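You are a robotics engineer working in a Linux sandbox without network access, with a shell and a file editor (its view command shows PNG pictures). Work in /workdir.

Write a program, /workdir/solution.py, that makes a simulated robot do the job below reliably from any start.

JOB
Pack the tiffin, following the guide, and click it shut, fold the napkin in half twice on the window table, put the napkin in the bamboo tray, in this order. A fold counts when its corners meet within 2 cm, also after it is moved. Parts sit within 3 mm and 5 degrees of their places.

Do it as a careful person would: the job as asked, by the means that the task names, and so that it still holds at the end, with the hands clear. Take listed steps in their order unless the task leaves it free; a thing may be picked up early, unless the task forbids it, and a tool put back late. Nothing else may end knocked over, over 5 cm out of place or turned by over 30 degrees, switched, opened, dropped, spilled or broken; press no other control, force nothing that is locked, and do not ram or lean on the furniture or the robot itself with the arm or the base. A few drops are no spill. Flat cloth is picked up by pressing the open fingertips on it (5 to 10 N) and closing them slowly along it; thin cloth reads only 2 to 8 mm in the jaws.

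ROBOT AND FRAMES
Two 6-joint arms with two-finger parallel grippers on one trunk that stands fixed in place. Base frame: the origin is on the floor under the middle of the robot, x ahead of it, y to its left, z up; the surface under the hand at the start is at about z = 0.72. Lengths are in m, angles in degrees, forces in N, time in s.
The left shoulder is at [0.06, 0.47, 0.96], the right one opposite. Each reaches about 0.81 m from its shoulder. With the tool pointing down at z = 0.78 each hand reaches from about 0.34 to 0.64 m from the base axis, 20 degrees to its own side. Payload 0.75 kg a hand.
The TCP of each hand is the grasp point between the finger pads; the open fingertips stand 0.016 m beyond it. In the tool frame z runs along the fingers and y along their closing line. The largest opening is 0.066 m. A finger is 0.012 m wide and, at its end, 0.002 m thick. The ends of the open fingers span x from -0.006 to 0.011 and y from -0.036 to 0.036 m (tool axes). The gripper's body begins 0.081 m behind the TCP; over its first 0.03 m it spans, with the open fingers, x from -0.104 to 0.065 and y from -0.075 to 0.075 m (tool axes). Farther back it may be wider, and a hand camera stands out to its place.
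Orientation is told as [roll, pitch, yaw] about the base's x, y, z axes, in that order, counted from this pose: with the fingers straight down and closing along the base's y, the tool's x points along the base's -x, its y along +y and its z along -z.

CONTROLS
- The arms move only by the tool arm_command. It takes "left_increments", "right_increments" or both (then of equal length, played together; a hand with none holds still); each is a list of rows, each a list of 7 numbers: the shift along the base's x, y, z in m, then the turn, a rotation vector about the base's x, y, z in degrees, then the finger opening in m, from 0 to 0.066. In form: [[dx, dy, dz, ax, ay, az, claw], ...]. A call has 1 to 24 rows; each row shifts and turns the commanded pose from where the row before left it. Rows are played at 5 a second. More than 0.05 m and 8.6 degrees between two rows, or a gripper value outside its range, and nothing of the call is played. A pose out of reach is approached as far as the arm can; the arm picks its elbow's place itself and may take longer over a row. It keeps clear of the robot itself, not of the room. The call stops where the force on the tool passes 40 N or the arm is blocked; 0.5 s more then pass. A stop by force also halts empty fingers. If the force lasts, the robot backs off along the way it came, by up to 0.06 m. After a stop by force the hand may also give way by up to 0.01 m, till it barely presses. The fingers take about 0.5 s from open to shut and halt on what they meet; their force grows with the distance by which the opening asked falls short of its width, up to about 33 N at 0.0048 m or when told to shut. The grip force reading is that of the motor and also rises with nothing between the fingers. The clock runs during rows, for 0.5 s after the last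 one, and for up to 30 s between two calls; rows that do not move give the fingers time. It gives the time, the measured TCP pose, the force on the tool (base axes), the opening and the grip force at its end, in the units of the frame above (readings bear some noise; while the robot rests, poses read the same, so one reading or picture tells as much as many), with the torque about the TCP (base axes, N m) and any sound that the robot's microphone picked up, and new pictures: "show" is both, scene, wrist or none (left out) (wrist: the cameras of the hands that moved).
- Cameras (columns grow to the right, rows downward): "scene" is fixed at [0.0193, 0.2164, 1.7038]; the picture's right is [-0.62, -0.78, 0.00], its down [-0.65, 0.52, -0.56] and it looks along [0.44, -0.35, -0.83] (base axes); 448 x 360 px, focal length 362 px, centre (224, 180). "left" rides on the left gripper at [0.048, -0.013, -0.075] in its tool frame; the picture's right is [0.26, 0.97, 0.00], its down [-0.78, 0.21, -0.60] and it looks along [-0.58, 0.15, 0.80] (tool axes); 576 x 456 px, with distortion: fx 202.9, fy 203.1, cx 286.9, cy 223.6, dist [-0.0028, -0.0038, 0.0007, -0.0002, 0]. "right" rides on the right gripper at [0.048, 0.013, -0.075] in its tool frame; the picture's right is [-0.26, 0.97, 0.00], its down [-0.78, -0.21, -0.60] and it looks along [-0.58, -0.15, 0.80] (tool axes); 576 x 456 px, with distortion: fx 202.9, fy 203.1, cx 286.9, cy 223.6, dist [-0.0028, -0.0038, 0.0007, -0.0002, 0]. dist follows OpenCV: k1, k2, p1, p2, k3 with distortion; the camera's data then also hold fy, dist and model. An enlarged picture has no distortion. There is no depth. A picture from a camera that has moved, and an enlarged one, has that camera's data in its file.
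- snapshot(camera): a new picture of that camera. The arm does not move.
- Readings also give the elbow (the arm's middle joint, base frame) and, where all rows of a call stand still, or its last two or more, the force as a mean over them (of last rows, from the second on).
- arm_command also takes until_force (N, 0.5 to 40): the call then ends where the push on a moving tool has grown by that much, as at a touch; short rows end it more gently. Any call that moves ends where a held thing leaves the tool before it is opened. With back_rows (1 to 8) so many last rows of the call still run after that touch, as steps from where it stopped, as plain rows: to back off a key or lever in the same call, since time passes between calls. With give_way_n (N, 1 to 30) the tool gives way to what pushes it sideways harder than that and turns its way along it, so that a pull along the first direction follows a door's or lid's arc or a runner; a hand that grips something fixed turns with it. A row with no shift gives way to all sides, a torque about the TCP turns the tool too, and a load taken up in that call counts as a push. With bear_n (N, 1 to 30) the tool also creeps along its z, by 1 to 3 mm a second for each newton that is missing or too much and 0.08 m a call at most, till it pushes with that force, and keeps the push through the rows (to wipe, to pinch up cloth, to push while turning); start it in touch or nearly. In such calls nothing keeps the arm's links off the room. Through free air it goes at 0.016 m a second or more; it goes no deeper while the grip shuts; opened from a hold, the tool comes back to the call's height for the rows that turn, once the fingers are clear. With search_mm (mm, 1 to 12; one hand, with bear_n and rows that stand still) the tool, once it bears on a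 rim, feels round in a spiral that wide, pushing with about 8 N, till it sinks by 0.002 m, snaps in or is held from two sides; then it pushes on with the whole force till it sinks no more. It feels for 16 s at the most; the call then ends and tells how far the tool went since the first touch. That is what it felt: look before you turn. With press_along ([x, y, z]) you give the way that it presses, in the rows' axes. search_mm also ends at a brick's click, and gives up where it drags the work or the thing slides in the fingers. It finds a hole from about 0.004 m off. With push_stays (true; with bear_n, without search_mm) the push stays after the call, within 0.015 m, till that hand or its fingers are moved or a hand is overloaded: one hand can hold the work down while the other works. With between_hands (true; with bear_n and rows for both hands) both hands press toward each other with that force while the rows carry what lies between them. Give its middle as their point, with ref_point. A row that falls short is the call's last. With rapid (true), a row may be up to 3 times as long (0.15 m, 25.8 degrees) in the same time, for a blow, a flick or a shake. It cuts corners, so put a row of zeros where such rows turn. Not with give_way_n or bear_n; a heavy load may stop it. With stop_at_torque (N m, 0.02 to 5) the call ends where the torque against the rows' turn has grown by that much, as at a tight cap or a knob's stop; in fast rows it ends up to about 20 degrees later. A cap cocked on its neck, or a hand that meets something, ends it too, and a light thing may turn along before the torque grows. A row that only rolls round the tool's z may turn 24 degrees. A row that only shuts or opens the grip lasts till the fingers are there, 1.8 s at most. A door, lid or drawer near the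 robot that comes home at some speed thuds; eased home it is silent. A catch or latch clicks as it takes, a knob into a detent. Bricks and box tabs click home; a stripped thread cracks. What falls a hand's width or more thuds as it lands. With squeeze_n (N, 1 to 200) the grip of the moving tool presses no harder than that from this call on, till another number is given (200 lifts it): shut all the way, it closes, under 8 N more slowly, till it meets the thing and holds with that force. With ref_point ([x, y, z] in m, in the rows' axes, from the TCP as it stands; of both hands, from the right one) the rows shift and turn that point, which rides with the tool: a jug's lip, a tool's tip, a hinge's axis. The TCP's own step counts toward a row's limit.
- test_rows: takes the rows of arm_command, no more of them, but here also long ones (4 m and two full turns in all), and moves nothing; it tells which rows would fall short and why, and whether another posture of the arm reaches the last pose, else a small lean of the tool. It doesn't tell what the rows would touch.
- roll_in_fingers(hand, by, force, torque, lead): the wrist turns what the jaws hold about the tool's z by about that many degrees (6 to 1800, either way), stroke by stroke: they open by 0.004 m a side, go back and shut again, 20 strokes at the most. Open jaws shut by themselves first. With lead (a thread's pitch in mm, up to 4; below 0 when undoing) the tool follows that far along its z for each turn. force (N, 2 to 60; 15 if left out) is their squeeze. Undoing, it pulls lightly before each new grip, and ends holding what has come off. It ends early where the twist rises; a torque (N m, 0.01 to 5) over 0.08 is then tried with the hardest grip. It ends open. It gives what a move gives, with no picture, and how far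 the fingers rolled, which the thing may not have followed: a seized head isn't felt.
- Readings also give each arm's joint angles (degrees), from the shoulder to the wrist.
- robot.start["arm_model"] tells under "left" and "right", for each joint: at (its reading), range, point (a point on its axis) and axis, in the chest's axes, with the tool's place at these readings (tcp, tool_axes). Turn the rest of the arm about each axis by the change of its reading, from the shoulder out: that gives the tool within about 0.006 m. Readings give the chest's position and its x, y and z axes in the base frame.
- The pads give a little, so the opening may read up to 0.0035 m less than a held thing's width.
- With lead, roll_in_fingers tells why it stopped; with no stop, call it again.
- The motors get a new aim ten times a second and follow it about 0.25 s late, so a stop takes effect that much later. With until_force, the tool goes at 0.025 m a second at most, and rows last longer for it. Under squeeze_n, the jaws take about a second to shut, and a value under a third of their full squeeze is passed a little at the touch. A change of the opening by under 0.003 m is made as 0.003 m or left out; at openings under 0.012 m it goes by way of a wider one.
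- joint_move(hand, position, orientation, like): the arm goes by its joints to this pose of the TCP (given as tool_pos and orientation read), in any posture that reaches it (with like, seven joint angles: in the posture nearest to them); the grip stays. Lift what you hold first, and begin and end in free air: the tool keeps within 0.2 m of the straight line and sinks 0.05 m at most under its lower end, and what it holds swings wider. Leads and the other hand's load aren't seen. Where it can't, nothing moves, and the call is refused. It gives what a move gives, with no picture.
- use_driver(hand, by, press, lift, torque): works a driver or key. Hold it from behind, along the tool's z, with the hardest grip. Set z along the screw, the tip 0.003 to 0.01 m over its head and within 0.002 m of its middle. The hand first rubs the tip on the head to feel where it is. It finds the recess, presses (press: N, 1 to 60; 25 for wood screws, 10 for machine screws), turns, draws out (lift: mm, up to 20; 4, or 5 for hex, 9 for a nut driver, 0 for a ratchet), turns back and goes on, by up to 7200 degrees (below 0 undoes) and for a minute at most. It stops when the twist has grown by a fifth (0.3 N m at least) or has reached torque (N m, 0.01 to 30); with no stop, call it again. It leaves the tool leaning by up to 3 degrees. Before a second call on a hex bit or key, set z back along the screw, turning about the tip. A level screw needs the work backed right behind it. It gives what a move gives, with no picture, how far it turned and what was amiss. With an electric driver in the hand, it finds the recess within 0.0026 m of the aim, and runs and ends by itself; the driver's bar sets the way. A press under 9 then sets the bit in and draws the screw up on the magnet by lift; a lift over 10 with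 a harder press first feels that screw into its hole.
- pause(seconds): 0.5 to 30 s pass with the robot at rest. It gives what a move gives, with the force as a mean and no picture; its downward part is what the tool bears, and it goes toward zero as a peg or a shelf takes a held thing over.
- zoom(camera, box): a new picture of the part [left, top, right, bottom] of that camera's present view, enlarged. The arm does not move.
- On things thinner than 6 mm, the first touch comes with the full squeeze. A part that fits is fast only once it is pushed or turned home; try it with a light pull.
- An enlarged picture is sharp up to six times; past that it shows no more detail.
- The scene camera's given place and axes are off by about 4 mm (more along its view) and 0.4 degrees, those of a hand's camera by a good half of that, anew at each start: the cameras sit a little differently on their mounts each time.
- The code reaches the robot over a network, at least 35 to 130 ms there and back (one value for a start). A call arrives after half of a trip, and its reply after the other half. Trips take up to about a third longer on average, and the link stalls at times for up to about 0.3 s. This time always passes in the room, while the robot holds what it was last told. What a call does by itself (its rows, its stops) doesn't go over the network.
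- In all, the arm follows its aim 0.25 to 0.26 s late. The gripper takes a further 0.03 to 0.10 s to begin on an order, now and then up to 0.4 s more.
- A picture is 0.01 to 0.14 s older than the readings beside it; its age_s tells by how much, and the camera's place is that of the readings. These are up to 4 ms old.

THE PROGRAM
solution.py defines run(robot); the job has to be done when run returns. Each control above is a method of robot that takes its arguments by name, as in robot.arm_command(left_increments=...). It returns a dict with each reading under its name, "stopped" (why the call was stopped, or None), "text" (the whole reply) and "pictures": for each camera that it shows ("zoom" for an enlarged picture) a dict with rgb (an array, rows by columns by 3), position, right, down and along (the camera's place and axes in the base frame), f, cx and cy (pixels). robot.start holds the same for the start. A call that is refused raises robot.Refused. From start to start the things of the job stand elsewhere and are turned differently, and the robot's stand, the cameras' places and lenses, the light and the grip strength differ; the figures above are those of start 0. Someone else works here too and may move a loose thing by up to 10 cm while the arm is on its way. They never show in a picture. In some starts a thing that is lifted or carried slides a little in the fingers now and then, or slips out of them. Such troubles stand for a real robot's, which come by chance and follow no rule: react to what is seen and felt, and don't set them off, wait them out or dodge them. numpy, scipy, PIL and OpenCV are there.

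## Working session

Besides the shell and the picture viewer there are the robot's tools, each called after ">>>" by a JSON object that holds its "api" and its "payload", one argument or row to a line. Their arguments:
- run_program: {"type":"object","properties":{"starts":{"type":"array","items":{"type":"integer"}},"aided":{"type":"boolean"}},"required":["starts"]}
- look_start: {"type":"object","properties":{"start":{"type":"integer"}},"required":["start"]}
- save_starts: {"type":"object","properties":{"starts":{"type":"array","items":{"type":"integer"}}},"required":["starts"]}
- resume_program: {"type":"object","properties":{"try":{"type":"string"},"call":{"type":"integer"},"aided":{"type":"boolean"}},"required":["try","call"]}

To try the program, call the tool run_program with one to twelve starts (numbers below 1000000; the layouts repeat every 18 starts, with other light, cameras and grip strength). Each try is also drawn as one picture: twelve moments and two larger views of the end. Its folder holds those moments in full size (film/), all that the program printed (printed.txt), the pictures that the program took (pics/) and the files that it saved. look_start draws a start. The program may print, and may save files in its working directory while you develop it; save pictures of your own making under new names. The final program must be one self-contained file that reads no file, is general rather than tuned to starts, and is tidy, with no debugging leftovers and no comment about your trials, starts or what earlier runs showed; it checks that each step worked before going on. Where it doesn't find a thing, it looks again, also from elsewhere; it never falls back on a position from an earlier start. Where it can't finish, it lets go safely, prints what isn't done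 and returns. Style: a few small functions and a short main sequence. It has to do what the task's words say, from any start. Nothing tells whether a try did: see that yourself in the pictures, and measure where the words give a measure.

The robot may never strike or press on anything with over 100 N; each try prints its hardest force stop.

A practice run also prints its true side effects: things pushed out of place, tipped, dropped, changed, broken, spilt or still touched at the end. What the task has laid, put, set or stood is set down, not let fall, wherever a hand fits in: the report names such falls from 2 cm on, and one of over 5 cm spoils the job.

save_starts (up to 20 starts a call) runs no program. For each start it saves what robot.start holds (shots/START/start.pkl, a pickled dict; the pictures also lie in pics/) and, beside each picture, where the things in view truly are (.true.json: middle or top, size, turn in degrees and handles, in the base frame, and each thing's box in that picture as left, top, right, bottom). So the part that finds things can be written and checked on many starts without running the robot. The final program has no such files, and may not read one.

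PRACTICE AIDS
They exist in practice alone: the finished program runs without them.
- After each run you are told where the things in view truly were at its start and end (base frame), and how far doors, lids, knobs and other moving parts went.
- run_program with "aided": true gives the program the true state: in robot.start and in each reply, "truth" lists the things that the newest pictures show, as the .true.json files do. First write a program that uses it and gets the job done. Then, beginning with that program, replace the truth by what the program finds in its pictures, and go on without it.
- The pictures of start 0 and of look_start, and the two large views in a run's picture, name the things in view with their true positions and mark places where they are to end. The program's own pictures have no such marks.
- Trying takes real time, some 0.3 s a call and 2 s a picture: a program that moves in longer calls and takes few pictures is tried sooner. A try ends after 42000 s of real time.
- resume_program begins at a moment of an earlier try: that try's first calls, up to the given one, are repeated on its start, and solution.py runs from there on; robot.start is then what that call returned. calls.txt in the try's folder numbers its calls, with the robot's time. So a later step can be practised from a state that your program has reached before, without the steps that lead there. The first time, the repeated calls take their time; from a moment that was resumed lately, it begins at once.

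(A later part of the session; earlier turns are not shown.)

View /workdir/v/a.png

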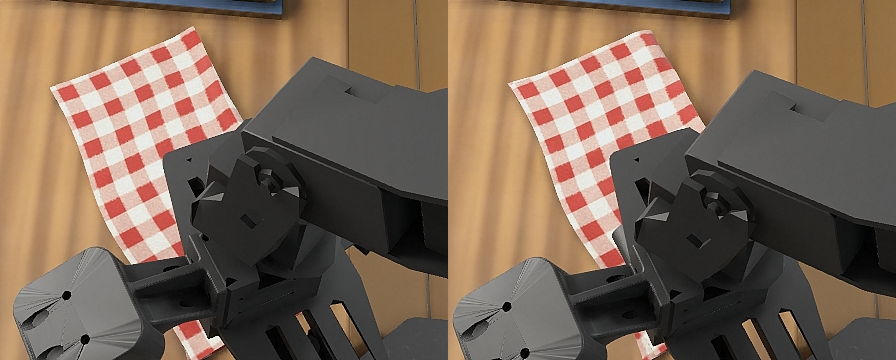

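```bash
cd /workdir
for r in 096 098 099; do tail -42 runs/${r}_*/solution.py | grep -n "VAR\|PATH" | cut -c1-420 | head -4;  head -c 1100 runs/${r}_*/printed.txt; echo; done; tail -3 runs/088*/printed.txt | cut -c1-400
```

```text
10:VAR=eval(open('/workdir/var.txt').read())
28:    for name,W,E,path in VAR:

A [-13,-13,13,13] [0,-3,-2,3] [-22,-14,17,19] [-13,-7,11,10] [-14,-8,11,11] [-17,-9,13,13] [1,-9,4,3] 
B [-5,-3,4,4] [3,-1,-3,3] [-11,-3,1,13] [-8,-2,3,7] [-8,-2,4,7] [-9,-3,4,8] [-10,-3,4,9] [0,-8,5,4] 
C [-4,-3,3,3] [5,-2,-3,2] [-33,-1,8,25] [-33,-1,8,26] [-25,0,12,12] [-24,0,12,12] [-22,1,11,10] [3,-8,1,4] 
D [-15,1,7,6] [3,-2,-3,3] [-14,-5,4,15] [-15,-6,4,17] [-14,-4,6,12] [-13,-4,7,9] [0,-6,1,5] 
E [-7,-4,5,6] [3,-1,-4,2] [-13,-5,1,16] [-13,-6,2,17] [-11,-3,4,10] [-10,-2,4,8] [-10,-3,4,9] [-9,-1,5,6] [1,-5,1,3] 
G [7,4,-1,-10] [6,-2,-5,0] [16,2,-3,-14] [0,2,1,-3] [0,2,1,-3] [0,2,1,-3] [-1,2,-1,0] 
H [8,2,-2,-8] [5,-2,-4,0] [10,7,5,-23] [10,7,5,-21] [6,5,4,-15] [7,7,4,-17] [-5,-1,-2,8] 
10:VAR=eval(open('/workdir/var.txt').read())
28:    for name,W,E,path in VAR:

S25 [-16,-16,16,16] [-1,-4,-1,7] [-12,-6,3,15] [-18,4,6,7] h [105,106] [-17,4,6,7] [-15,4,5,6] [-16,2,7,7] [4,-8,3,1] 
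S0 [-6,-6,2,10] [3,-2,-3,4] [-9,1,4,4] [-22,7,8,7] h [106,101] [-11,2,6,4] [-11,1,5,5] [-13,1,6,6] [2,-8,3,3] 
S25 [-8,-8,7,10] [1,-3,-3,6] [-21,3,9,8] [-14,3,8,3] h [104,106] [-13,3,7,2] [-12,2,7,2] [-14,2,7,6] [4,-6,1,1] 
G25 [6,5,-5,-5] [7,-2,-4,0] [3,6,-2,-7] [-2,4,2,-4] h [106,106] [-3,5,3,-4] [-3,4,3,-3] [-3,4,3,-4] [0,6,-2,-4] 
G0 [6,4,-3,-7] [7,-2,-5,0] [0,5,1,-7] [-1,5,2,-5] h [104,105] [-2,5,2,-5] [-3,5,3,-5] [0,5,3,-8] [0,6,-1,-5] 
S25 [-9,-5,3,10] [3,-3,-5,6] [-10,3,6,1] [-11,4,7,-1] h [105,105] [-10,5,7,-2] [-10,4,7,-1] [-12,3,8,1] [1,-9,3,5] 
9:VAR=eval(open('/workdir/var.txt').read())
27:    for name,W,E,path,sp in VAR:

S20+6 [-11,-11,9,13] [0,-3,-3,4] [-16,1,7,8] [-18,4,5,9] h [105,106,3,23,27] [-15,2,4,8] [-14,2,4,7] [-14,2,6,6] [5,-11,2,3] 
S0+6 [-12,-6,6,11] [3,-3,-4,3] [-10,1,5,3] [-6,4,2,0] h [105,88,4,23,27] [-6,3,2,1] [-7,2,3,3] [-10,1,4,5] [2,-13,6,5] 
S20+10 [-10,-7,5,11] [2,-4,-3,6] [-16,2,4,10] [-18,6,7,5] h [106,105,6,23,27] [-13,4,6,3] [-12,4,5,3] [-13,3,5,4] [6,-10,1,3] 
G20+10 [9,4,-2,-11] [7,-2,-4,0] [12,16,-8,-20] [-1,6,1,-5] h [104,106,8,23,27] [-2,6,1,-5] [-2,5,1,-4] [-2,5,2,-4] [-3,8,-2,-3] 
S20+14 [-7,-3,4,7] [2,-3,-3,4] [-14,4,5,5] [-10,3,4,4] h [105,103,10,21,27] [-10,3,4,3] [-10,2,4,3] [-10,2,5,4] [3,-11,3,4] 
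S20+0 [-13,-7,6,13] [2,-4,-3,6] [-12,0,1,10] [-12,3,3,6] h [105,104,9,21,27] [-11,3,3,5] [-10,3,4,4] [-10,2,4,4] [4,-10,1,4] 
(0.046, 0.03, 0.015) box [396,52] [136,136] -150 hov [[-6,0]] keel [0,2,2,-4] w 3.3 down [[-1,4,6,-10],[0,-10,-2,11]] left [[-6,3,6,-4],[1,-9,-2,11]] MAX3 21 t=263
```

```bash
cd /workdir && sed -n 3,48p t30.py | cut -c1-260
```

```text
def astride(arm,red,gather):
    view=look(arm); half=.046+gather/2
    a,b=[wrap(stripes(view,arm.tip+s*.046*red,red,.021)-s*half,CHECKS) for s in (-1,1)]
    return (a+b)/2,gather+b-a
def run(robot):
    k=int(open('/workdir/k.txt').read()); DRY or open('/workdir/k.txt','w').write(str(k+1)); S,W0,W1,RISE=VAR[k%len(VAR)]; print(VAR[k%len(VAR)],end=' '); RL,LL=.4,.27
    d=Dev(robot,'/workdir/data/s67_%d.pkl'%S); L,R=d.L,d.R; m=lambda v:str((np.array(v)*1e3).round().astype(int).tolist()).replace(' ',''); globals().update(DEBUG=lambda t,*a:None)
    if DRY: globals().update(stripes=lambda *a:0); Cloth.recentre=lambda s,b:b.middle; R.move(*R.reaching(P(.38,0,.94),hand_pose(1.5))); L.move(P(.33,.3,.96),hand_pose(.5))
    an=D(CASES[S][1]); box=Box(CASES[S][0],np.array([.13,.26]),an,turn(an*UP).T[:2]); (inward,across),back=box.axes,box.angle+np.pi; red=across; ims=[]; c0=None
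    def meas(tag,way,k):
        if DRY: return print(tag,np.degrees([L.q,R.q]).round().astype(int).tolist())
        v=d.look(L); c=corners(d); B=np.array([heading(way),heading(way+np.pi/2),UP]); ims.append(cv2.resize(v.rgb[110:290,200:400,::-1].clip(0,255).astype(np.uint8),None,fx=1.1,fy=1.1))
        if k: print(tag,m((np.array([[-.5,.5,.5,-.5],[-.5,-.5,.5,.5],[.5,-.5,.5,-.5]])@c@B.T)[:,k].T),end=' ')
        elif c0 is not None: print(tag,m((c-c0)@across*[1,-1,-1,1]),end=' ')
        if len(k)==2: print('MAX',round(1e3*max(np.linalg.norm(u-q) for u in c for q in c)),'len',m([(L.tip-mine(d,u))@B[0] for u in c]),end=' ')
        return c
    R.opening=L.opening=.066
    poses={R:R.reaching(box.middle+.038*inward,hand_pose(box.angle,RL,back),back),L:L.reaching(box.middle-.043*inward,hand_pose(back,LL,box.angle),back+np.pi/2+np.pi)}
    poses=hover(poses,box,red); rots={A:poses[A][1] for A in poses}; tip0={A:p+r@TIP for A,(p,r) in poses.items()}
    def tell(tag,g,arms=(R,L)):
        o={A:astride(A,red,g) for A in arms}; print(tag,*[A.side[0]+m([(A.tip-tip0[A])@red,A.tip[2]-TABLE_Z,*o[A]]) for A in arms],end=' '); return o
    press_on(poses); c0=meas('',0,[]); tell('p1',0); floor={A:A.pos[2] for A in poses}
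    stroke(poses,np.linspace(.066,W0,5)[1:]); g=.066-W0; tell('g1',g); todo=list(poses)
    for attempt in range(4):
        lift_off(todo,.008)
        for A in todo: A.opening=.066
        play({A:[[0]*6+[.066]]*2 for A in todo}); o=tell('\nup',g,todo)
        settle({A:(at(A.pos-o[A][0]*red,floor[A]+.005),A.rot) for A in todo},.0015); tell('aim',g,todo)
        play({A:[[0]*6+[.066]]*6 for A in todo},**PRESS); o=tell('p',g,todo); todo=[A for A in todo if abs(o[A][0])>.0035]
        if not todo: break
    print(); meas('span',0,[])
    stroke(poses,np.linspace(.066,W1,11)[1:]); meas('hump',0,[])
    stroke(poses,[0,0,0])
    meas('clamp',0,[]); print('w',L.width,R.width,end=' ')
    half=at(L.tip-R.tip,0)*.5; ahead=box.angle+np.pi/2; start=at((L.tip+R.tip)/2,TABLE_Z)
    H={L:(half,poses[L][1]),R:(-half,poses[R][1])}
    settle(carry(H,ahead,[(start+.03*UP,0)]),.003); cur=start; meas('up',0,[])
    steep=((-.14,.145),(-.12,.105),(-.1,.082),(-.04,.028),(0,.012)); flat=((-.19,.135),(-.18,.112),(-.11,.082),(-.04,.028),(0,.012)); E1,E2=P(.43,-.035,TABLE_Z),P(.35,.1,TABLE_Z)
    for way,end,path in ((ahead,E1,steep),(ahead+np.pi,E2,steep),(ahead,E1,flat),(ahead+np.pi,E2,flat)):
        print('\nway',round(np.degrees(way)),end=' '); begin=end+path[0][0]*heading(way)
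        carry(H,ahead,[(cur+(begin-cur)*k+path[0][1]*UP,0) for k in (0,.5,1,1,1,1)]); meas('hang',way,[2]); ims and ims.pop()
        settle(carry(H,ahead,[(end+w*heading(way)+z*UP,0) for w,z in path[1:]],.012),.004); meas('down',way,[0,1]); print([round(np.degrees(np.arcsin(A.rot[:,2]@heading(way)))) for A in (L,R)],end=''); cur=end
    let_go([L,R],way); meas('left',way,[0,1])
    if not DRY: cv2.imwrite('m.png',np.vstack([np.hstack(ims[:5]),np.hstack(ims[5:10])]))
    d.save()
```

```bash
cd /workdir && python3 - <<'E'
s=open('src/70_napkin.py').read()
a=s.index('def pinch_doubled'); b=s.index('def carry(')
s=s[:a]+'''def pinch_doubled(poses, red):
    """Pinch both layers of the doubled napkin's middle line: raise a low hump, span that anew, and gather it into a tall loop."""
    press_astride(poses, red)
    DEBUG("see", "press")
    floor, astray = {arm: arm.pos[2] for arm in poses}, list(poses)
    stroke({arm: [0.062, 0.058, 0.054, 0.05, 0.05] for arm in poses})
    DEBUG("see", "g")
    for _ in range(4):
        lift_off(astray, 0.008)
        for arm in astray:
            arm.grip(SPAN)
        settle({arm: (at(arm.pos - off_hump(arm, red, 0.014)[0] * red, floor[arm] + 0.005), poses[arm][1]) for arm in astray}, 0.0015)
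        play({arm: [[0] * 6 + [SPAN]] * 5 + [levelling(arm)] + [[0] * 6 + [SPAN]] * 2 for arm in astray}, **PRESS)
        misses = {arm: off_hump(arm, red, 0.014) for arm in astray}
        DEBUG("span", misses)
        if not (astray := [arm for arm in astray if abs(misses[arm][0]) > 0.003]):
            break
    DEBUG("see", "pre")
    stroke({arm: np.arange(SPAN - 0.004, NECK - 0.001, -0.004) for arm in poses})
    DEBUG("see", "g")
    stroke({arm: [0, 0, 0] for arm in poses})
    DEBUG("see", "shut")
    DEBUG("shut", poses, [])
    DEBUG("span", {arm: off_hump(arm, red, 0.078) for arm in poses})


'''+s[b:]
a=s.index('def second_fold('); b=s.index('def put_napkin')
s=s[:a]+'''def second_fold(left, right, box, red):
    """Pinch the doubled napkin's middle line at its open edge and at its crease, and lay the hanging halves down together."""
    (inward, across), back = box.axes, box.angle + np.pi
    left.opening, right.opening, red = OPEN, OPEN, red * across
    poses = hover({left: tip_pose(box.middle - 0.043 * inward, hand_pose(back, 0.27, box.angle)),
                   right: tip_pose(box.middle + RIN * inward, hand_pose(box.angle, 0.3, back))}, box, red)
    pinch_doubled(poses, red)
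    DEBUG("trials", poses, box)
    drape(poses, box.angle - np.pi / 2, SECOND_END, SECOND_WAY, LEAN2, 0.02)


'''+s[b:]
s=s.replace("np.array([0.45, -0.05, TABLE_Z]), np.radians(-80)","np.array([0.37, 0.12, TABLE_Z]), np.radians(121)")
s=s.replace("HAND, DEPTH, SPAN, NECK, RAISED, LEAN1, LEAN2 = 'R', 0.025, 0.06, 0.024, 0, 0.25, 0.35","RIN, SPAN, NECK, LEAN1, LEAN2 = 0.045, 0.056, 0.02, 0.25, 0.2")
s=s.replace("at(1.01 * (arm.tip - start), 0)","at(arm.tip - start + 0.002 * unit(at(arm.tip - start, 0)), 0)")
open('src/70_napkin.py','w').write(s)
h=open('t_naph.py').read()
h=h.replace("return p('<%+.0f,%.0f>'%(a[0]*1e3,a[1]*1e3))","return p('<'+' '.join('%s%+.0f,%.0f'%(A.side[0],v[0]*1e3,v[1]*1e3) for A,v in a[0].items())+'>')")
h=h.replace("HAND=='R' or park(R); ","")
h=h.replace("        if DRY or tag in('above',): return\n","""        if tag=='trials':
            poses,box=a; keep=let_go; s=at(np.mean([A.tip for A in poses],0),TABLE_Z)
            for side,end,way,lean in globals().get('TRIALS',[]):
                globals()['let_go']=lambda *k:None; drape(poses,box.angle+side*np.pi/2,P(*end,TABLE_Z),box.angle+side*np.pi/2,lean,.02); d.stage=2
            globals()['let_go']=keep; return
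        if DRY or tag in('above',): return
""")
h=h.replace("pic(tag,at((R if R.tip[2]<.9 else L).tip,.75)+.04*Y-.03*X if d.stage>1","tag=='left' and pic(tag,at(R.tip,.75)-.04*heading(a[0])+.04*X if d.stage>1")
h=h.replace("            for A in a[0]: d.look(A,tag)\n","").replace("        c=corners(d); B=np.array([heading(a[0])","        tag=='left' or d.look(L); c=corners(d); B=np.array([heading(a[0])")
open('t_naph.py','w').write(h)
E
echo "[dict(),dict(TRIALS=[(1,(.42,-.03),0,.25)]),dict(SPAN=.06),dict(SPAN=.06,TRIALS=[(1,(.42,-.03),0,.25)]),dict(NECK=.028),dict(NECK=.028,TRIALS=[(1,(.42,-.03),0,.25)])]" > var.txt; echo 0 > k.txt
cat t_common.py t_naph.py t16.py dbg.py > t.py; ./build.sh t.py; K=1 V=1 DRY=1 python3 dry.py 19 2>&1 | tail -8 | cut -c1-250
```

```text
hang l [462,195,866] q[ 37  20  99 -12  45 -16] z[ 0.31 -0.06 -0.95] r [568,10,866] q[ 42  56  42   7  48 -84] z[ 0.35  0.44 -0.82]
down l [301,103,735] q[ 60  32 110 -19  27  16] z[ 0.23 -0.11 -0.97] r [408,-83,735] q[ 45  44  87  15  39 -87] z[ 0.02  0.25 -0.97]
shut l [437,65,733] q[40 60 52 15 74 66] z[-0.23 -0.13 -0.96] r [363,11,739] q[  61   48   77  -14   41 -139] z[ 0.26  0.15 -0.95]
hang l [366,158,847] q[39 36 77 10 86 70] z[-0.35  0.07 -0.93] r [289,102,846] q[  68   43   66    0   49 -139] z[ 0.14  0.35 -0.93]
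down l [458,-3,736] q[41 62 49 23 60 60] z[-0.09 -0.37 -0.92] r [381,-58,735] q[  52   40   96    3   25 -160] z[ 0.18  0.27 -0.94]
hang l [505,-9,847] q[38 55 44 27 62 58] z[ 0.   -0.52 -0.85] r [425,-68,846] q[  55   35   80  -21   55 -148] z[ 0.35 -0.01 -0.94]
down l [409,149,735] q[33 42 90 22 51 50] z[-0.17 -0.24 -0.96] r [330,90,735] q[  69   63   47  -16   60 -135] z[ 0.29  0.09 -0.95]
dry ok 156.00000000000006 70
```

```bash
cd /workdir && cat t_common.py t_naph.py t16.py > t.py; ./build.sh t.py; echo 0 > k.txt
```

```text
(no output)
```

>>> {"api": "run_program", "payload": {
  "starts": [1,4,8,13,18,23],
  "aided": true
}}

```text
start 1: the program ran to its end; ended at 298 s after 211 calls; force stops 0; side effects: tf napkin is still touched; picture: runs/105_start1/film.png
truly, at the start (base frame, m): yellow rice tin middle [0.578, -0.411, 0.752], turned -90.0 degrees; roti roll middle [0.342, -0.412, 0.739], turned 0.0 degrees; roti roll middle [0.402, -0.412, 0.739], turned 0.0 degrees; roti roll middle [0.455, -0.423, 0.739], turned 15.0 degrees; laddoo sweet middle [0.549, -0.202, 0.747], turned -90.0 degrees; laddoo sweet middle [0.549, -0.277, 0.747], turned -90.0 degrees; laddoo sweet middle [0.625, -0.17, 0.747], turned -158.0 degrees; laddoo sweet middle [0.641, -0.254, 0.747], turned -134.0 degrees; red tiffin tin middle [0.383, -0.549, 0.752], turned -90.0 degrees; green tiffin tin middle [0.469, -0.675, 0.755], turned -90.0 degrees; tiffin lid middle [0.568, -0.562, 0.744], turned -90.0 degrees; napkin middle [0.452, 0.172, 0.72], its own corners [[0.339, 0.326, 0.721], [0.299, 0.069, 0.721], [0.558, 0.025, 0.721], [0.598, 0.282, 0.722]], 100% lying open; tray top [0.415, -0.239, 0.733], turned -90.0 degrees; bamboo tray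 middle [0.415, -0.239, 0.739], turned -90.0 degrees; blue board middle [0.483, -0.437, 0.724], turned -90.0 degrees
truly, at the end (base frame, m): yellow rice tin middle [0.578, -0.411, 0.752], turned -90.0 degrees; roti roll middle [0.342, -0.412, 0.739], turned 0.0 degrees; roti roll middle [0.402, -0.412, 0.739], turned 0.0 degrees; roti roll middle [0.455, -0.423, 0.739], turned 15.0 degrees; laddoo sweet middle [0.549, -0.202, 0.747], turned -90.0 degrees; laddoo sweet middle [0.549, -0.277, 0.747], turned -90.0 degrees; laddoo sweet middle [0.625, -0.17, 0.747], turned -158.0 degrees; laddoo sweet middle [0.641, -0.254, 0.747], turned -134.0 degrees; red tiffin tin middle [0.383, -0.549, 0.752], turned -90.0 degrees; green tiffin tin middle [0.469, -0.675, 0.755], turned -90.0 degrees; tiffin lid middle [0.568, -0.562, 0.744], turned -90.0 degrees; napkin middle [0.396, 0.092, 0.726], its own corners [[0.489, 0.078, 0.721], [0.475, 0.064, 0.721], [0.475, 0.063, 0.722], [0.479, 0.087, 0.721]], 27% lying open; tray top [0.415, -0.239, 0.733], turned -90.0 degrees; bamboo tray middle [0.415, -0.239, 0.739], turned -90.0 degrees
{'NECK': 0.028, 'TRIALS': [(1, (0.42, -0.03), 0, 0.25)]} calib 267 0.2
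calibL 483 0.1
box [452,171] [260,255] -9 ph [-2, 12] rest [-24,-93] rest [-6,-6] rest [-6,-6] rest [-6,-6] box [439,87] [257,259] -12 l-3r-1 l-1 w 2.9 2.5 w 2.1 1.5 hang [[-5],[3]] left [[2,-2],[12,-5]] MAX1 13 t=161
box [394,37] [128,258] -150 l-6r-1 l+4 l-4 g [9,8,8,8] <l+4,10 r-2,9> <l-1,8> pre [7,0,0,4] g [24,9,10,21] shut [36,16,18,33] w 7.4 4.9 <l-2,53 r+13,80> w 2.7 2.7 hang [[-17,-12,9,20],[0,-6,6,0],[1,1,-3,2]] left [[-11,-9,9,12],[2,-5,6,-3]] MAX2 23 t=276
w 2.7 2.7 hang [[6,4,6,-16],[0,3,-4,1],[4,4,-3,-5]]   !! t=293.3 ["right hand out of reach, approached as far as the arm can: row 1 (row 1: the arm would meet the robot's body; "]
TROUBLE the hands cannot keep in step

start 4: the program ran to its end; ended at 137 s after 71 calls; force stops 0; side effects: none; picture: runs/105_start4/film.png
truly, at the start (base frame, m): yellow rice tin middle [0.528, -0.429, 0.752], turned -90.0 degrees; roti roll middle [0.309, -0.409, 0.739], turned 97.0 degrees; roti roll middle [0.431, -0.532, 0.739], turned -172.0 degrees; roti roll middle [0.412, -0.43, 0.739], turned 0.0 degrees; laddoo sweet middle [0.498, -0.219, 0.747], turned -90.0 degrees; laddoo sweet middle [0.498, -0.294, 0.747], turned -90.0 degrees; laddoo sweet middle [0.593, -0.217, 0.747], turned 163.0 degrees; laddoo sweet middle [0.593, -0.297, 0.747], turned -177.0 degrees; red tiffin tin middle [0.333, -0.567, 0.752], turned -90.0 degrees; green tiffin tin middle [0.419, -0.693, 0.755], turned -90.0 degrees; tiffin lid middle [0.518, -0.579, 0.744], turned -90.0 degrees; napkin middle [0.361, 0.124, 0.72], its own corners [[0.215, 0.247, 0.721], [0.236, -0.013, 0.721], [0.498, 0.005, 0.721], [0.477, 0.264, 0.722]], 100% lying open; window table top [0.605, -0.45, 0.72], turned -90.0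 degrees; tray top [0.364, -0.257, 0.733], turned -90.0 degrees; bamboo tray middle [0.364, -0.257, 0.739], turned -90.0 degrees; blue board middle [0.433, -0.455, 0.724], turned -90.0 degrees
truly, at the end (base frame, m): yellow rice tin middle [0.528, -0.429, 0.752], turned -90.0 degrees; roti roll middle [0.309, -0.409, 0.739], turned 97.0 degrees; roti roll middle [0.431, -0.532, 0.739], turned -172.0 degrees; roti roll middle [0.412, -0.43, 0.739], turned 0.0 degrees; laddoo sweet middle [0.498, -0.219, 0.747], turned -90.0 degrees; laddoo sweet middle [0.498, -0.294, 0.747], turned -90.0 degrees; laddoo sweet middle [0.593, -0.217, 0.747], turned 163.0 degrees; laddoo sweet middle [0.593, -0.297, 0.747], turned -177.0 degrees; red tiffin tin middle [0.333, -0.567, 0.752], turned -90.0 degrees; green tiffin tin middle [0.419, -0.693, 0.755], turned -90.0 degrees; tiffin lid middle [0.518, -0.579, 0.744], turned -90.0 degrees; napkin middle [0.397, 0.033, 0.722], its own corners [[0.388, 0.18, 0.722], [0.513, -0.049, 0.721], [0.514, -0.045, 0.721], [0.384, 0.178, 0.723]], 53% lying open; window table top [0.605, -0.45, 0.72], turned -90.0 degrees; tray top [0.364, -0.257, 0.733], turned -90.0 degrees; bamboo tray middle [0.364, -0.257, 0.739], turned -90.0 degrees
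{'SPAN': 0.06} calib 284 0.28
calibL 528 0.14
box [366,126] [255,256] 4 ph [1, -12] l-1r+0 w 3.3 3.0 w 1.9 1.9 hang [[-4],[-8]] left [[3,3],[-4,0]] MAX1 5 t=118
box [401,34] [130,260] -150   !! t=136.7 ['stopped in row 15 (right hand): the arm was blocked (hand on the other arm); the commanded pose is now the mea']
TROUBLE stopped in row 15 (right hand): the arm was blocked (hand on the other arm); the commanded pose is now the measured one

start 8: the program ran to its end; ended at 152 s after 85 calls; force stops 0; side effects: none; picture: runs/105_start8/film.png
truly, at the start (base frame, m): yellow rice tin middle [0.53, -0.465, 0.752], turned -90.0 degrees; roti roll middle [0.286, -0.484, 0.739], turned 3.0 degrees; roti roll middle [0.354, -0.465, 0.739], turned 0.0 degrees; roti roll middle [0.414, -0.465, 0.739], turned 0.0 degrees; laddoo sweet middle [0.456, -0.22, 0.747], turned -20.0 degrees; laddoo sweet middle [0.501, -0.33, 0.747], turned -90.0 degrees; laddoo sweet middle [0.566, -0.212, 0.747], turned 37.0 degrees; laddoo sweet middle [0.534, -0.274, 0.747], turned 173.0 degrees; red tiffin tin middle [0.335, -0.602, 0.752], turned -90.0 degrees; green tiffin tin middle [0.42, -0.728, 0.755], turned -90.0 degrees; tiffin lid middle [0.52, -0.615, 0.744], turned -90.0 degrees; napkin middle [0.398, 0.098, 0.72], its own corners [[0.26, 0.229, 0.721], [0.266, -0.031, 0.721], [0.529, -0.029, 0.721], [0.523, 0.231, 0.722]], 100% lying open; window table top [0.605, -0.45, 0.72], turned -90.0 degrees; tray top [0.314, -0.304, 0.733], turned -88.0 degrees; bamboo tray middle [0.314, -0.304, 0.739], turned -88.0 degrees; blue board middle [0.435, -0.49, 0.724], turned -90.0 degrees
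truly, at the end (base frame, m): yellow rice tin middle [0.53, -0.465, 0.752], turned -90.0 degrees; roti roll middle [0.286, -0.484, 0.739], turned 3.0 degrees; roti roll middle [0.354, -0.465, 0.739], turned 0.0 degrees; roti roll middle [0.414, -0.465, 0.739], turned 0.0 degrees; laddoo sweet middle [0.456, -0.22, 0.747], turned -20.0 degrees; laddoo sweet middle [0.501, -0.33, 0.747], turned -90.0 degrees; laddoo sweet middle [0.566, -0.212, 0.747], turned 37.0 degrees; laddoo sweet middle [0.534, -0.274, 0.747], turned 173.0 degrees; red tiffin tin middle [0.335, -0.602, 0.752], turned -90.0 degrees; green tiffin tin middle [0.42, -0.728, 0.755], turned -90.0 degrees; tiffin lid middle [0.52, -0.615, 0.744], turned -90.0 degrees; napkin middle [0.387, 0.034, 0.722], its own corners [[0.353, 0.177, 0.722], [0.502, -0.036, 0.721], [0.515, -0.037, 0.722], [0.371, 0.178, 0.723]], 57% lying open; tray top [0.314, -0.304, 0.733], turned -88.0 degrees; bamboo tray middle [0.314, -0.304, 0.739], turned -88.0 degrees
{'NECK': 0.028} calib 291 0.28
calibL 532 0.13
box [408,98] [256,258] 1 ph [0, -12] l-2r-3 r+2 w 3.1 2.6 w 2.0 1.7 hang [[-3],[-1]] left [[11,-7],[16,-8]] MAX1 18 t=132
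box [396,35] [136,261] -146   !! t=151.5 ['stopped in row 15 (right hand): the arm was blocked (hand on the other arm); the commanded pose is now the mea']
TROUBLE stopped in row 15 (right hand): the arm was blocked (hand on the other arm); the commanded pose is now the measured one

start 13: the program ran to its end; ended at 154 s after 87 calls; force stops 0; side effects: none; picture: runs/105_start13/film.png
truly, at the start (base frame, m): yellow rice tin middle [0.53, -0.465, 0.752], turned -90.0 degrees; roti roll middle [0.294, -0.465, 0.739], turned 0.0 degrees; roti roll middle [0.354, -0.465, 0.739], turned 0.0 degrees; roti roll middle [0.398, -0.461, 0.739], turned -180.0 degrees; laddoo sweet middle [0.577, -0.2, 0.747], turned -72.0 degrees; laddoo sweet middle [0.501, -0.33, 0.747], turned -90.0 degrees; laddoo sweet middle [0.569, -0.255, 0.747], turned -90.0 degrees; laddoo sweet middle [0.566, -0.317, 0.747], turned 123.0 degrees; red tiffin tin middle [0.335, -0.602, 0.752], turned -90.0 degrees; green tiffin tin middle [0.42, -0.728, 0.755], turned -90.0 degrees; tiffin lid middle [0.52, -0.615, 0.744], turned -90.0 degrees; napkin middle [0.478, 0.127, 0.72], its own corners [[0.337, 0.256, 0.721], [0.347, -0.004, 0.721], [0.609, 0.002, 0.721], [0.6, 0.262, 0.722]], 100% lying open; window table top [0.605, -0.45, 0.72], turned -90.0 degrees; tray top [0.367, -0.292, 0.733], turned -90.0 degrees; bamboo tray middle [0.367, -0.292, 0.739], turned -90.0 degrees; blue board middle [0.435, -0.49, 0.724], turned -90.0 degrees
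truly, at the end (base frame, m): yellow rice tin middle [0.53, -0.465, 0.752], turned -90.0 degrees; roti roll middle [0.294, -0.465, 0.739], turned 0.0 degrees; roti roll middle [0.354, -0.465, 0.739], turned 0.0 degrees; roti roll middle [0.398, -0.461, 0.739], turned -180.0 degrees; laddoo sweet middle [0.577, -0.2, 0.747], turned -72.0 degrees; laddoo sweet middle [0.501, -0.33, 0.747], turned -90.0 degrees; laddoo sweet middle [0.569, -0.255, 0.747], turned -90.0 degrees; laddoo sweet middle [0.566, -0.317, 0.747], turned 123.0 degrees; red tiffin tin middle [0.335, -0.602, 0.752], turned -90.0 degrees; green tiffin tin middle [0.42, -0.728, 0.755], turned -90.0 degrees; tiffin lid middle [0.52, -0.615, 0.744], turned -90.0 degrees; napkin middle [0.399, 0.027, 0.722], its own corners [[0.395, 0.169, 0.722], [0.505, -0.067, 0.721], [0.518, -0.05, 0.721], [0.388, 0.175, 0.723]], 53% lying open; tray top [0.367, -0.292, 0.733], turned -90.0 degrees; bamboo tray middle [0.367, -0.292, 0.739], turned -90.0 degrees
{} calib 263 0.25
calibL 430 0.12
box [479,125] [263,259] 1 ph [-1, -13] rest [-87,-47] rest [-12,-8] rest [-12,-8] rest [-12,-8] box [402,87] [259,258] 1 l-2r+1 w 1.8 1.8 w 1.8 1.5 hang [[-1],[-11]] left [[20,8],[-3,9]] MAX1 21 t=135
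box [401,28] [132,258] -151   !! t=153.9 ['stopped in row 15 (right hand): the arm was blocked (hand on the other arm); the commanded pose is now the mea']
TROUBLE stopped in row 15 (right hand): the arm was blocked (hand on the other arm); the commanded pose is now the measured one

start 18: the program ran to its end; ended at 152 s after 85 calls; force stops 0; side effects: none; picture: runs/105_start18/film.png
truly, at the start (base frame, m): yellow rice tin middle [0.53, -0.465, 0.752], turned -90.0 degrees; roti roll middle [0.294, -0.465, 0.739], turned 0.0 degrees; roti roll middle [0.437, -0.562, 0.739], turned -176.0 degrees; roti roll middle [0.414, -0.465, 0.739], turned 0.0 degrees; laddoo sweet middle [0.501, -0.255, 0.747], turned -90.0 degrees; laddoo sweet middle [0.496, -0.31, 0.747], turned 172.0 degrees; laddoo sweet middle [0.563, -0.206, 0.747], turned -82.0 degrees; laddoo sweet middle [0.587, -0.339, 0.747], turned 156.0 degrees; red tiffin tin middle [0.335, -0.602, 0.752], turned -90.0 degrees; green tiffin tin middle [0.42, -0.728, 0.755], turned -90.0 degrees; tiffin lid middle [0.52, -0.615, 0.744], turned -90.0 degrees; napkin middle [0.421, 0.065, 0.72], its own corners [[0.334, 0.235, 0.721], [0.253, -0.012, 0.721], [0.502, -0.097, 0.721], [0.582, 0.15, 0.722]], 100% lying open; tray top [0.367, -0.292, 0.733], turned -90.0 degrees; bamboo tray middle [0.367, -0.292, 0.739], turned -90.0 degrees; blue board middle [0.435, -0.49, 0.724], turned -90.0 degrees
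truly, at the end (base frame, m): yellow rice tin middle [0.53, -0.465, 0.752], turned -90.0 degrees; roti roll middle [0.294, -0.465, 0.739], turned 0.0 degrees; roti roll middle [0.437, -0.562, 0.739], turned -176.0 degrees; roti roll middle [0.414, -0.465, 0.739], turned 0.0 degrees; laddoo sweet middle [0.501, -0.255, 0.747], turned -90.0 degrees; laddoo sweet middle [0.496, -0.31, 0.747], turned 172.0 degrees; laddoo sweet middle [0.563, -0.206, 0.747], turned -82.0 degrees; laddoo sweet middle [0.587, -0.339, 0.747], turned 156.0 degrees; red tiffin tin middle [0.335, -0.602, 0.752], turned -90.0 degrees; green tiffin tin middle [0.42, -0.728, 0.755], turned -90.0 degrees; tiffin lid middle [0.52, -0.615, 0.744], turned -90.0 degrees; napkin middle [0.393, 0.031, 0.722], its own corners [[0.388, 0.178, 0.722], [0.509, -0.051, 0.721], [0.51, -0.048, 0.721], [0.379, 0.176, 0.723]], 53% lying open; tray top [0.367, -0.292, 0.733], turned -90.0 degrees; bamboo tray middle [0.367, -0.292, 0.739], turned -90.0 degrees
{'SPAN': 0.06, 'TRIALS': [(1, (0.42, -0.03), 0, 0.25)]} calib 274 0.27
calibL 452 0.09
box [425,65] [255,258] -18 ph [0, -12] l-4r-2 l-1 w 3.0 2.0 w 1.7 2.0 hang [[-4],[-8]] left [[2,2],[-9,3]] MAX1 9 t=133
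box [395,31] [129,259] -151   !! t=152.2 ['stopped in row 15 (right hand): the arm was blocked (hand on the other arm); the commanded pose is now the mea']
TROUBLE stopped in row 15 (right hand): the arm was blocked (hand on the other arm); the commanded pose is now the measured one

start 23: the program ran to its end; ended at 133 s after 68 calls; force stops 0; side effects: none; picture: runs/105_start23/film.png
truly, at the start (base frame, m): yellow rice tin middle [0.549, -0.444, 0.752], turned -105.0 degrees; roti roll middle [0.294, -0.465, 0.739], turned 0.0 degrees; roti roll middle [0.353, -0.445, 0.739], turned -95.0 degrees; roti roll middle [0.414, -0.465, 0.739], turned 0.0 degrees; laddoo sweet middle [0.514, -0.217, 0.747], turned 164.0 degrees; laddoo sweet middle [0.501, -0.33, 0.747], turned -90.0 degrees; laddoo sweet middle [0.569, -0.255, 0.747], turned -90.0 degrees; laddoo sweet middle [0.599, -0.312, 0.747], turned -76.0 degrees; red tiffin tin middle [0.335, -0.602, 0.752], turned -90.0 degrees; green tiffin tin middle [0.42, -0.728, 0.755], turned -90.0 degrees; tiffin lid middle [0.52, -0.615, 0.744], turned -90.0 degrees; napkin middle [0.371, 0.098, 0.72], its own corners [[0.254, 0.249, 0.721], [0.221, -0.009, 0.721], [0.481, -0.046, 0.721], [0.514, 0.212, 0.722]], 100% lying open; window table top [0.605, -0.45, 0.72], turned -90.0 degrees; tray top [0.367, -0.292, 0.733], turned -90.0 degrees; bamboo tray middle [0.367, -0.292, 0.739], turned -90.0 degrees; blue board middle [0.435, -0.49, 0.724], turned -90.0 degrees
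truly, at the end (base frame, m): yellow rice tin middle [0.549, -0.444, 0.752], turned -105.0 degrees; roti roll middle [0.294, -0.465, 0.739], turned 0.0 degrees; roti roll middle [0.353, -0.445, 0.739], turned -95.0 degrees; roti roll middle [0.414, -0.465, 0.739], turned 0.0 degrees; laddoo sweet middle [0.514, -0.217, 0.747], turned 164.0 degrees; laddoo sweet middle [0.501, -0.33, 0.747], turned -90.0 degrees; laddoo sweet middle [0.569, -0.255, 0.747], turned -90.0 degrees; laddoo sweet middle [0.599, -0.312, 0.747], turned -76.0 degrees; red tiffin tin middle [0.335, -0.602, 0.752], turned -90.0 degrees; green tiffin tin middle [0.42, -0.728, 0.755], turned -90.0 degrees; tiffin lid middle [0.52, -0.615, 0.744], turned -90.0 degrees; napkin middle [0.39, 0.029, 0.722], its own corners [[0.378, 0.176, 0.722], [0.506, -0.05, 0.721], [0.509, -0.046, 0.721], [0.373, 0.174, 0.723]], 53% lying open; window table top [0.605, -0.45, 0.72], turned -90.0 degrees; tray top [0.367, -0.292, 0.733], turned -90.0 degrees; bamboo tray middle [0.367, -0.292, 0.739], turned -90.0 degrees
{'TRIALS': [(1, (0.42, -0.03), 0, 0.25)]} calib 240 0.27
calibL 429 0.1
box [377,104] [258,256] -7 ph [-2, -11] l-2r-0 w 2.8 2.4 w 2.0 2.0 hang [[-1],[-6]] left [[5,2],[-5,1]] MAX1 5 t=114
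box [396,33] [130,260] -148   !! t=133.4 ['stopped in row 15 (right hand): the arm was blocked (hand on the other arm); the commanded pose is now the mea']
TROUBLE stopped in row 15 (right hand): the arm was blocked (hand on the other arm); the commanded pose is now the measured one
```

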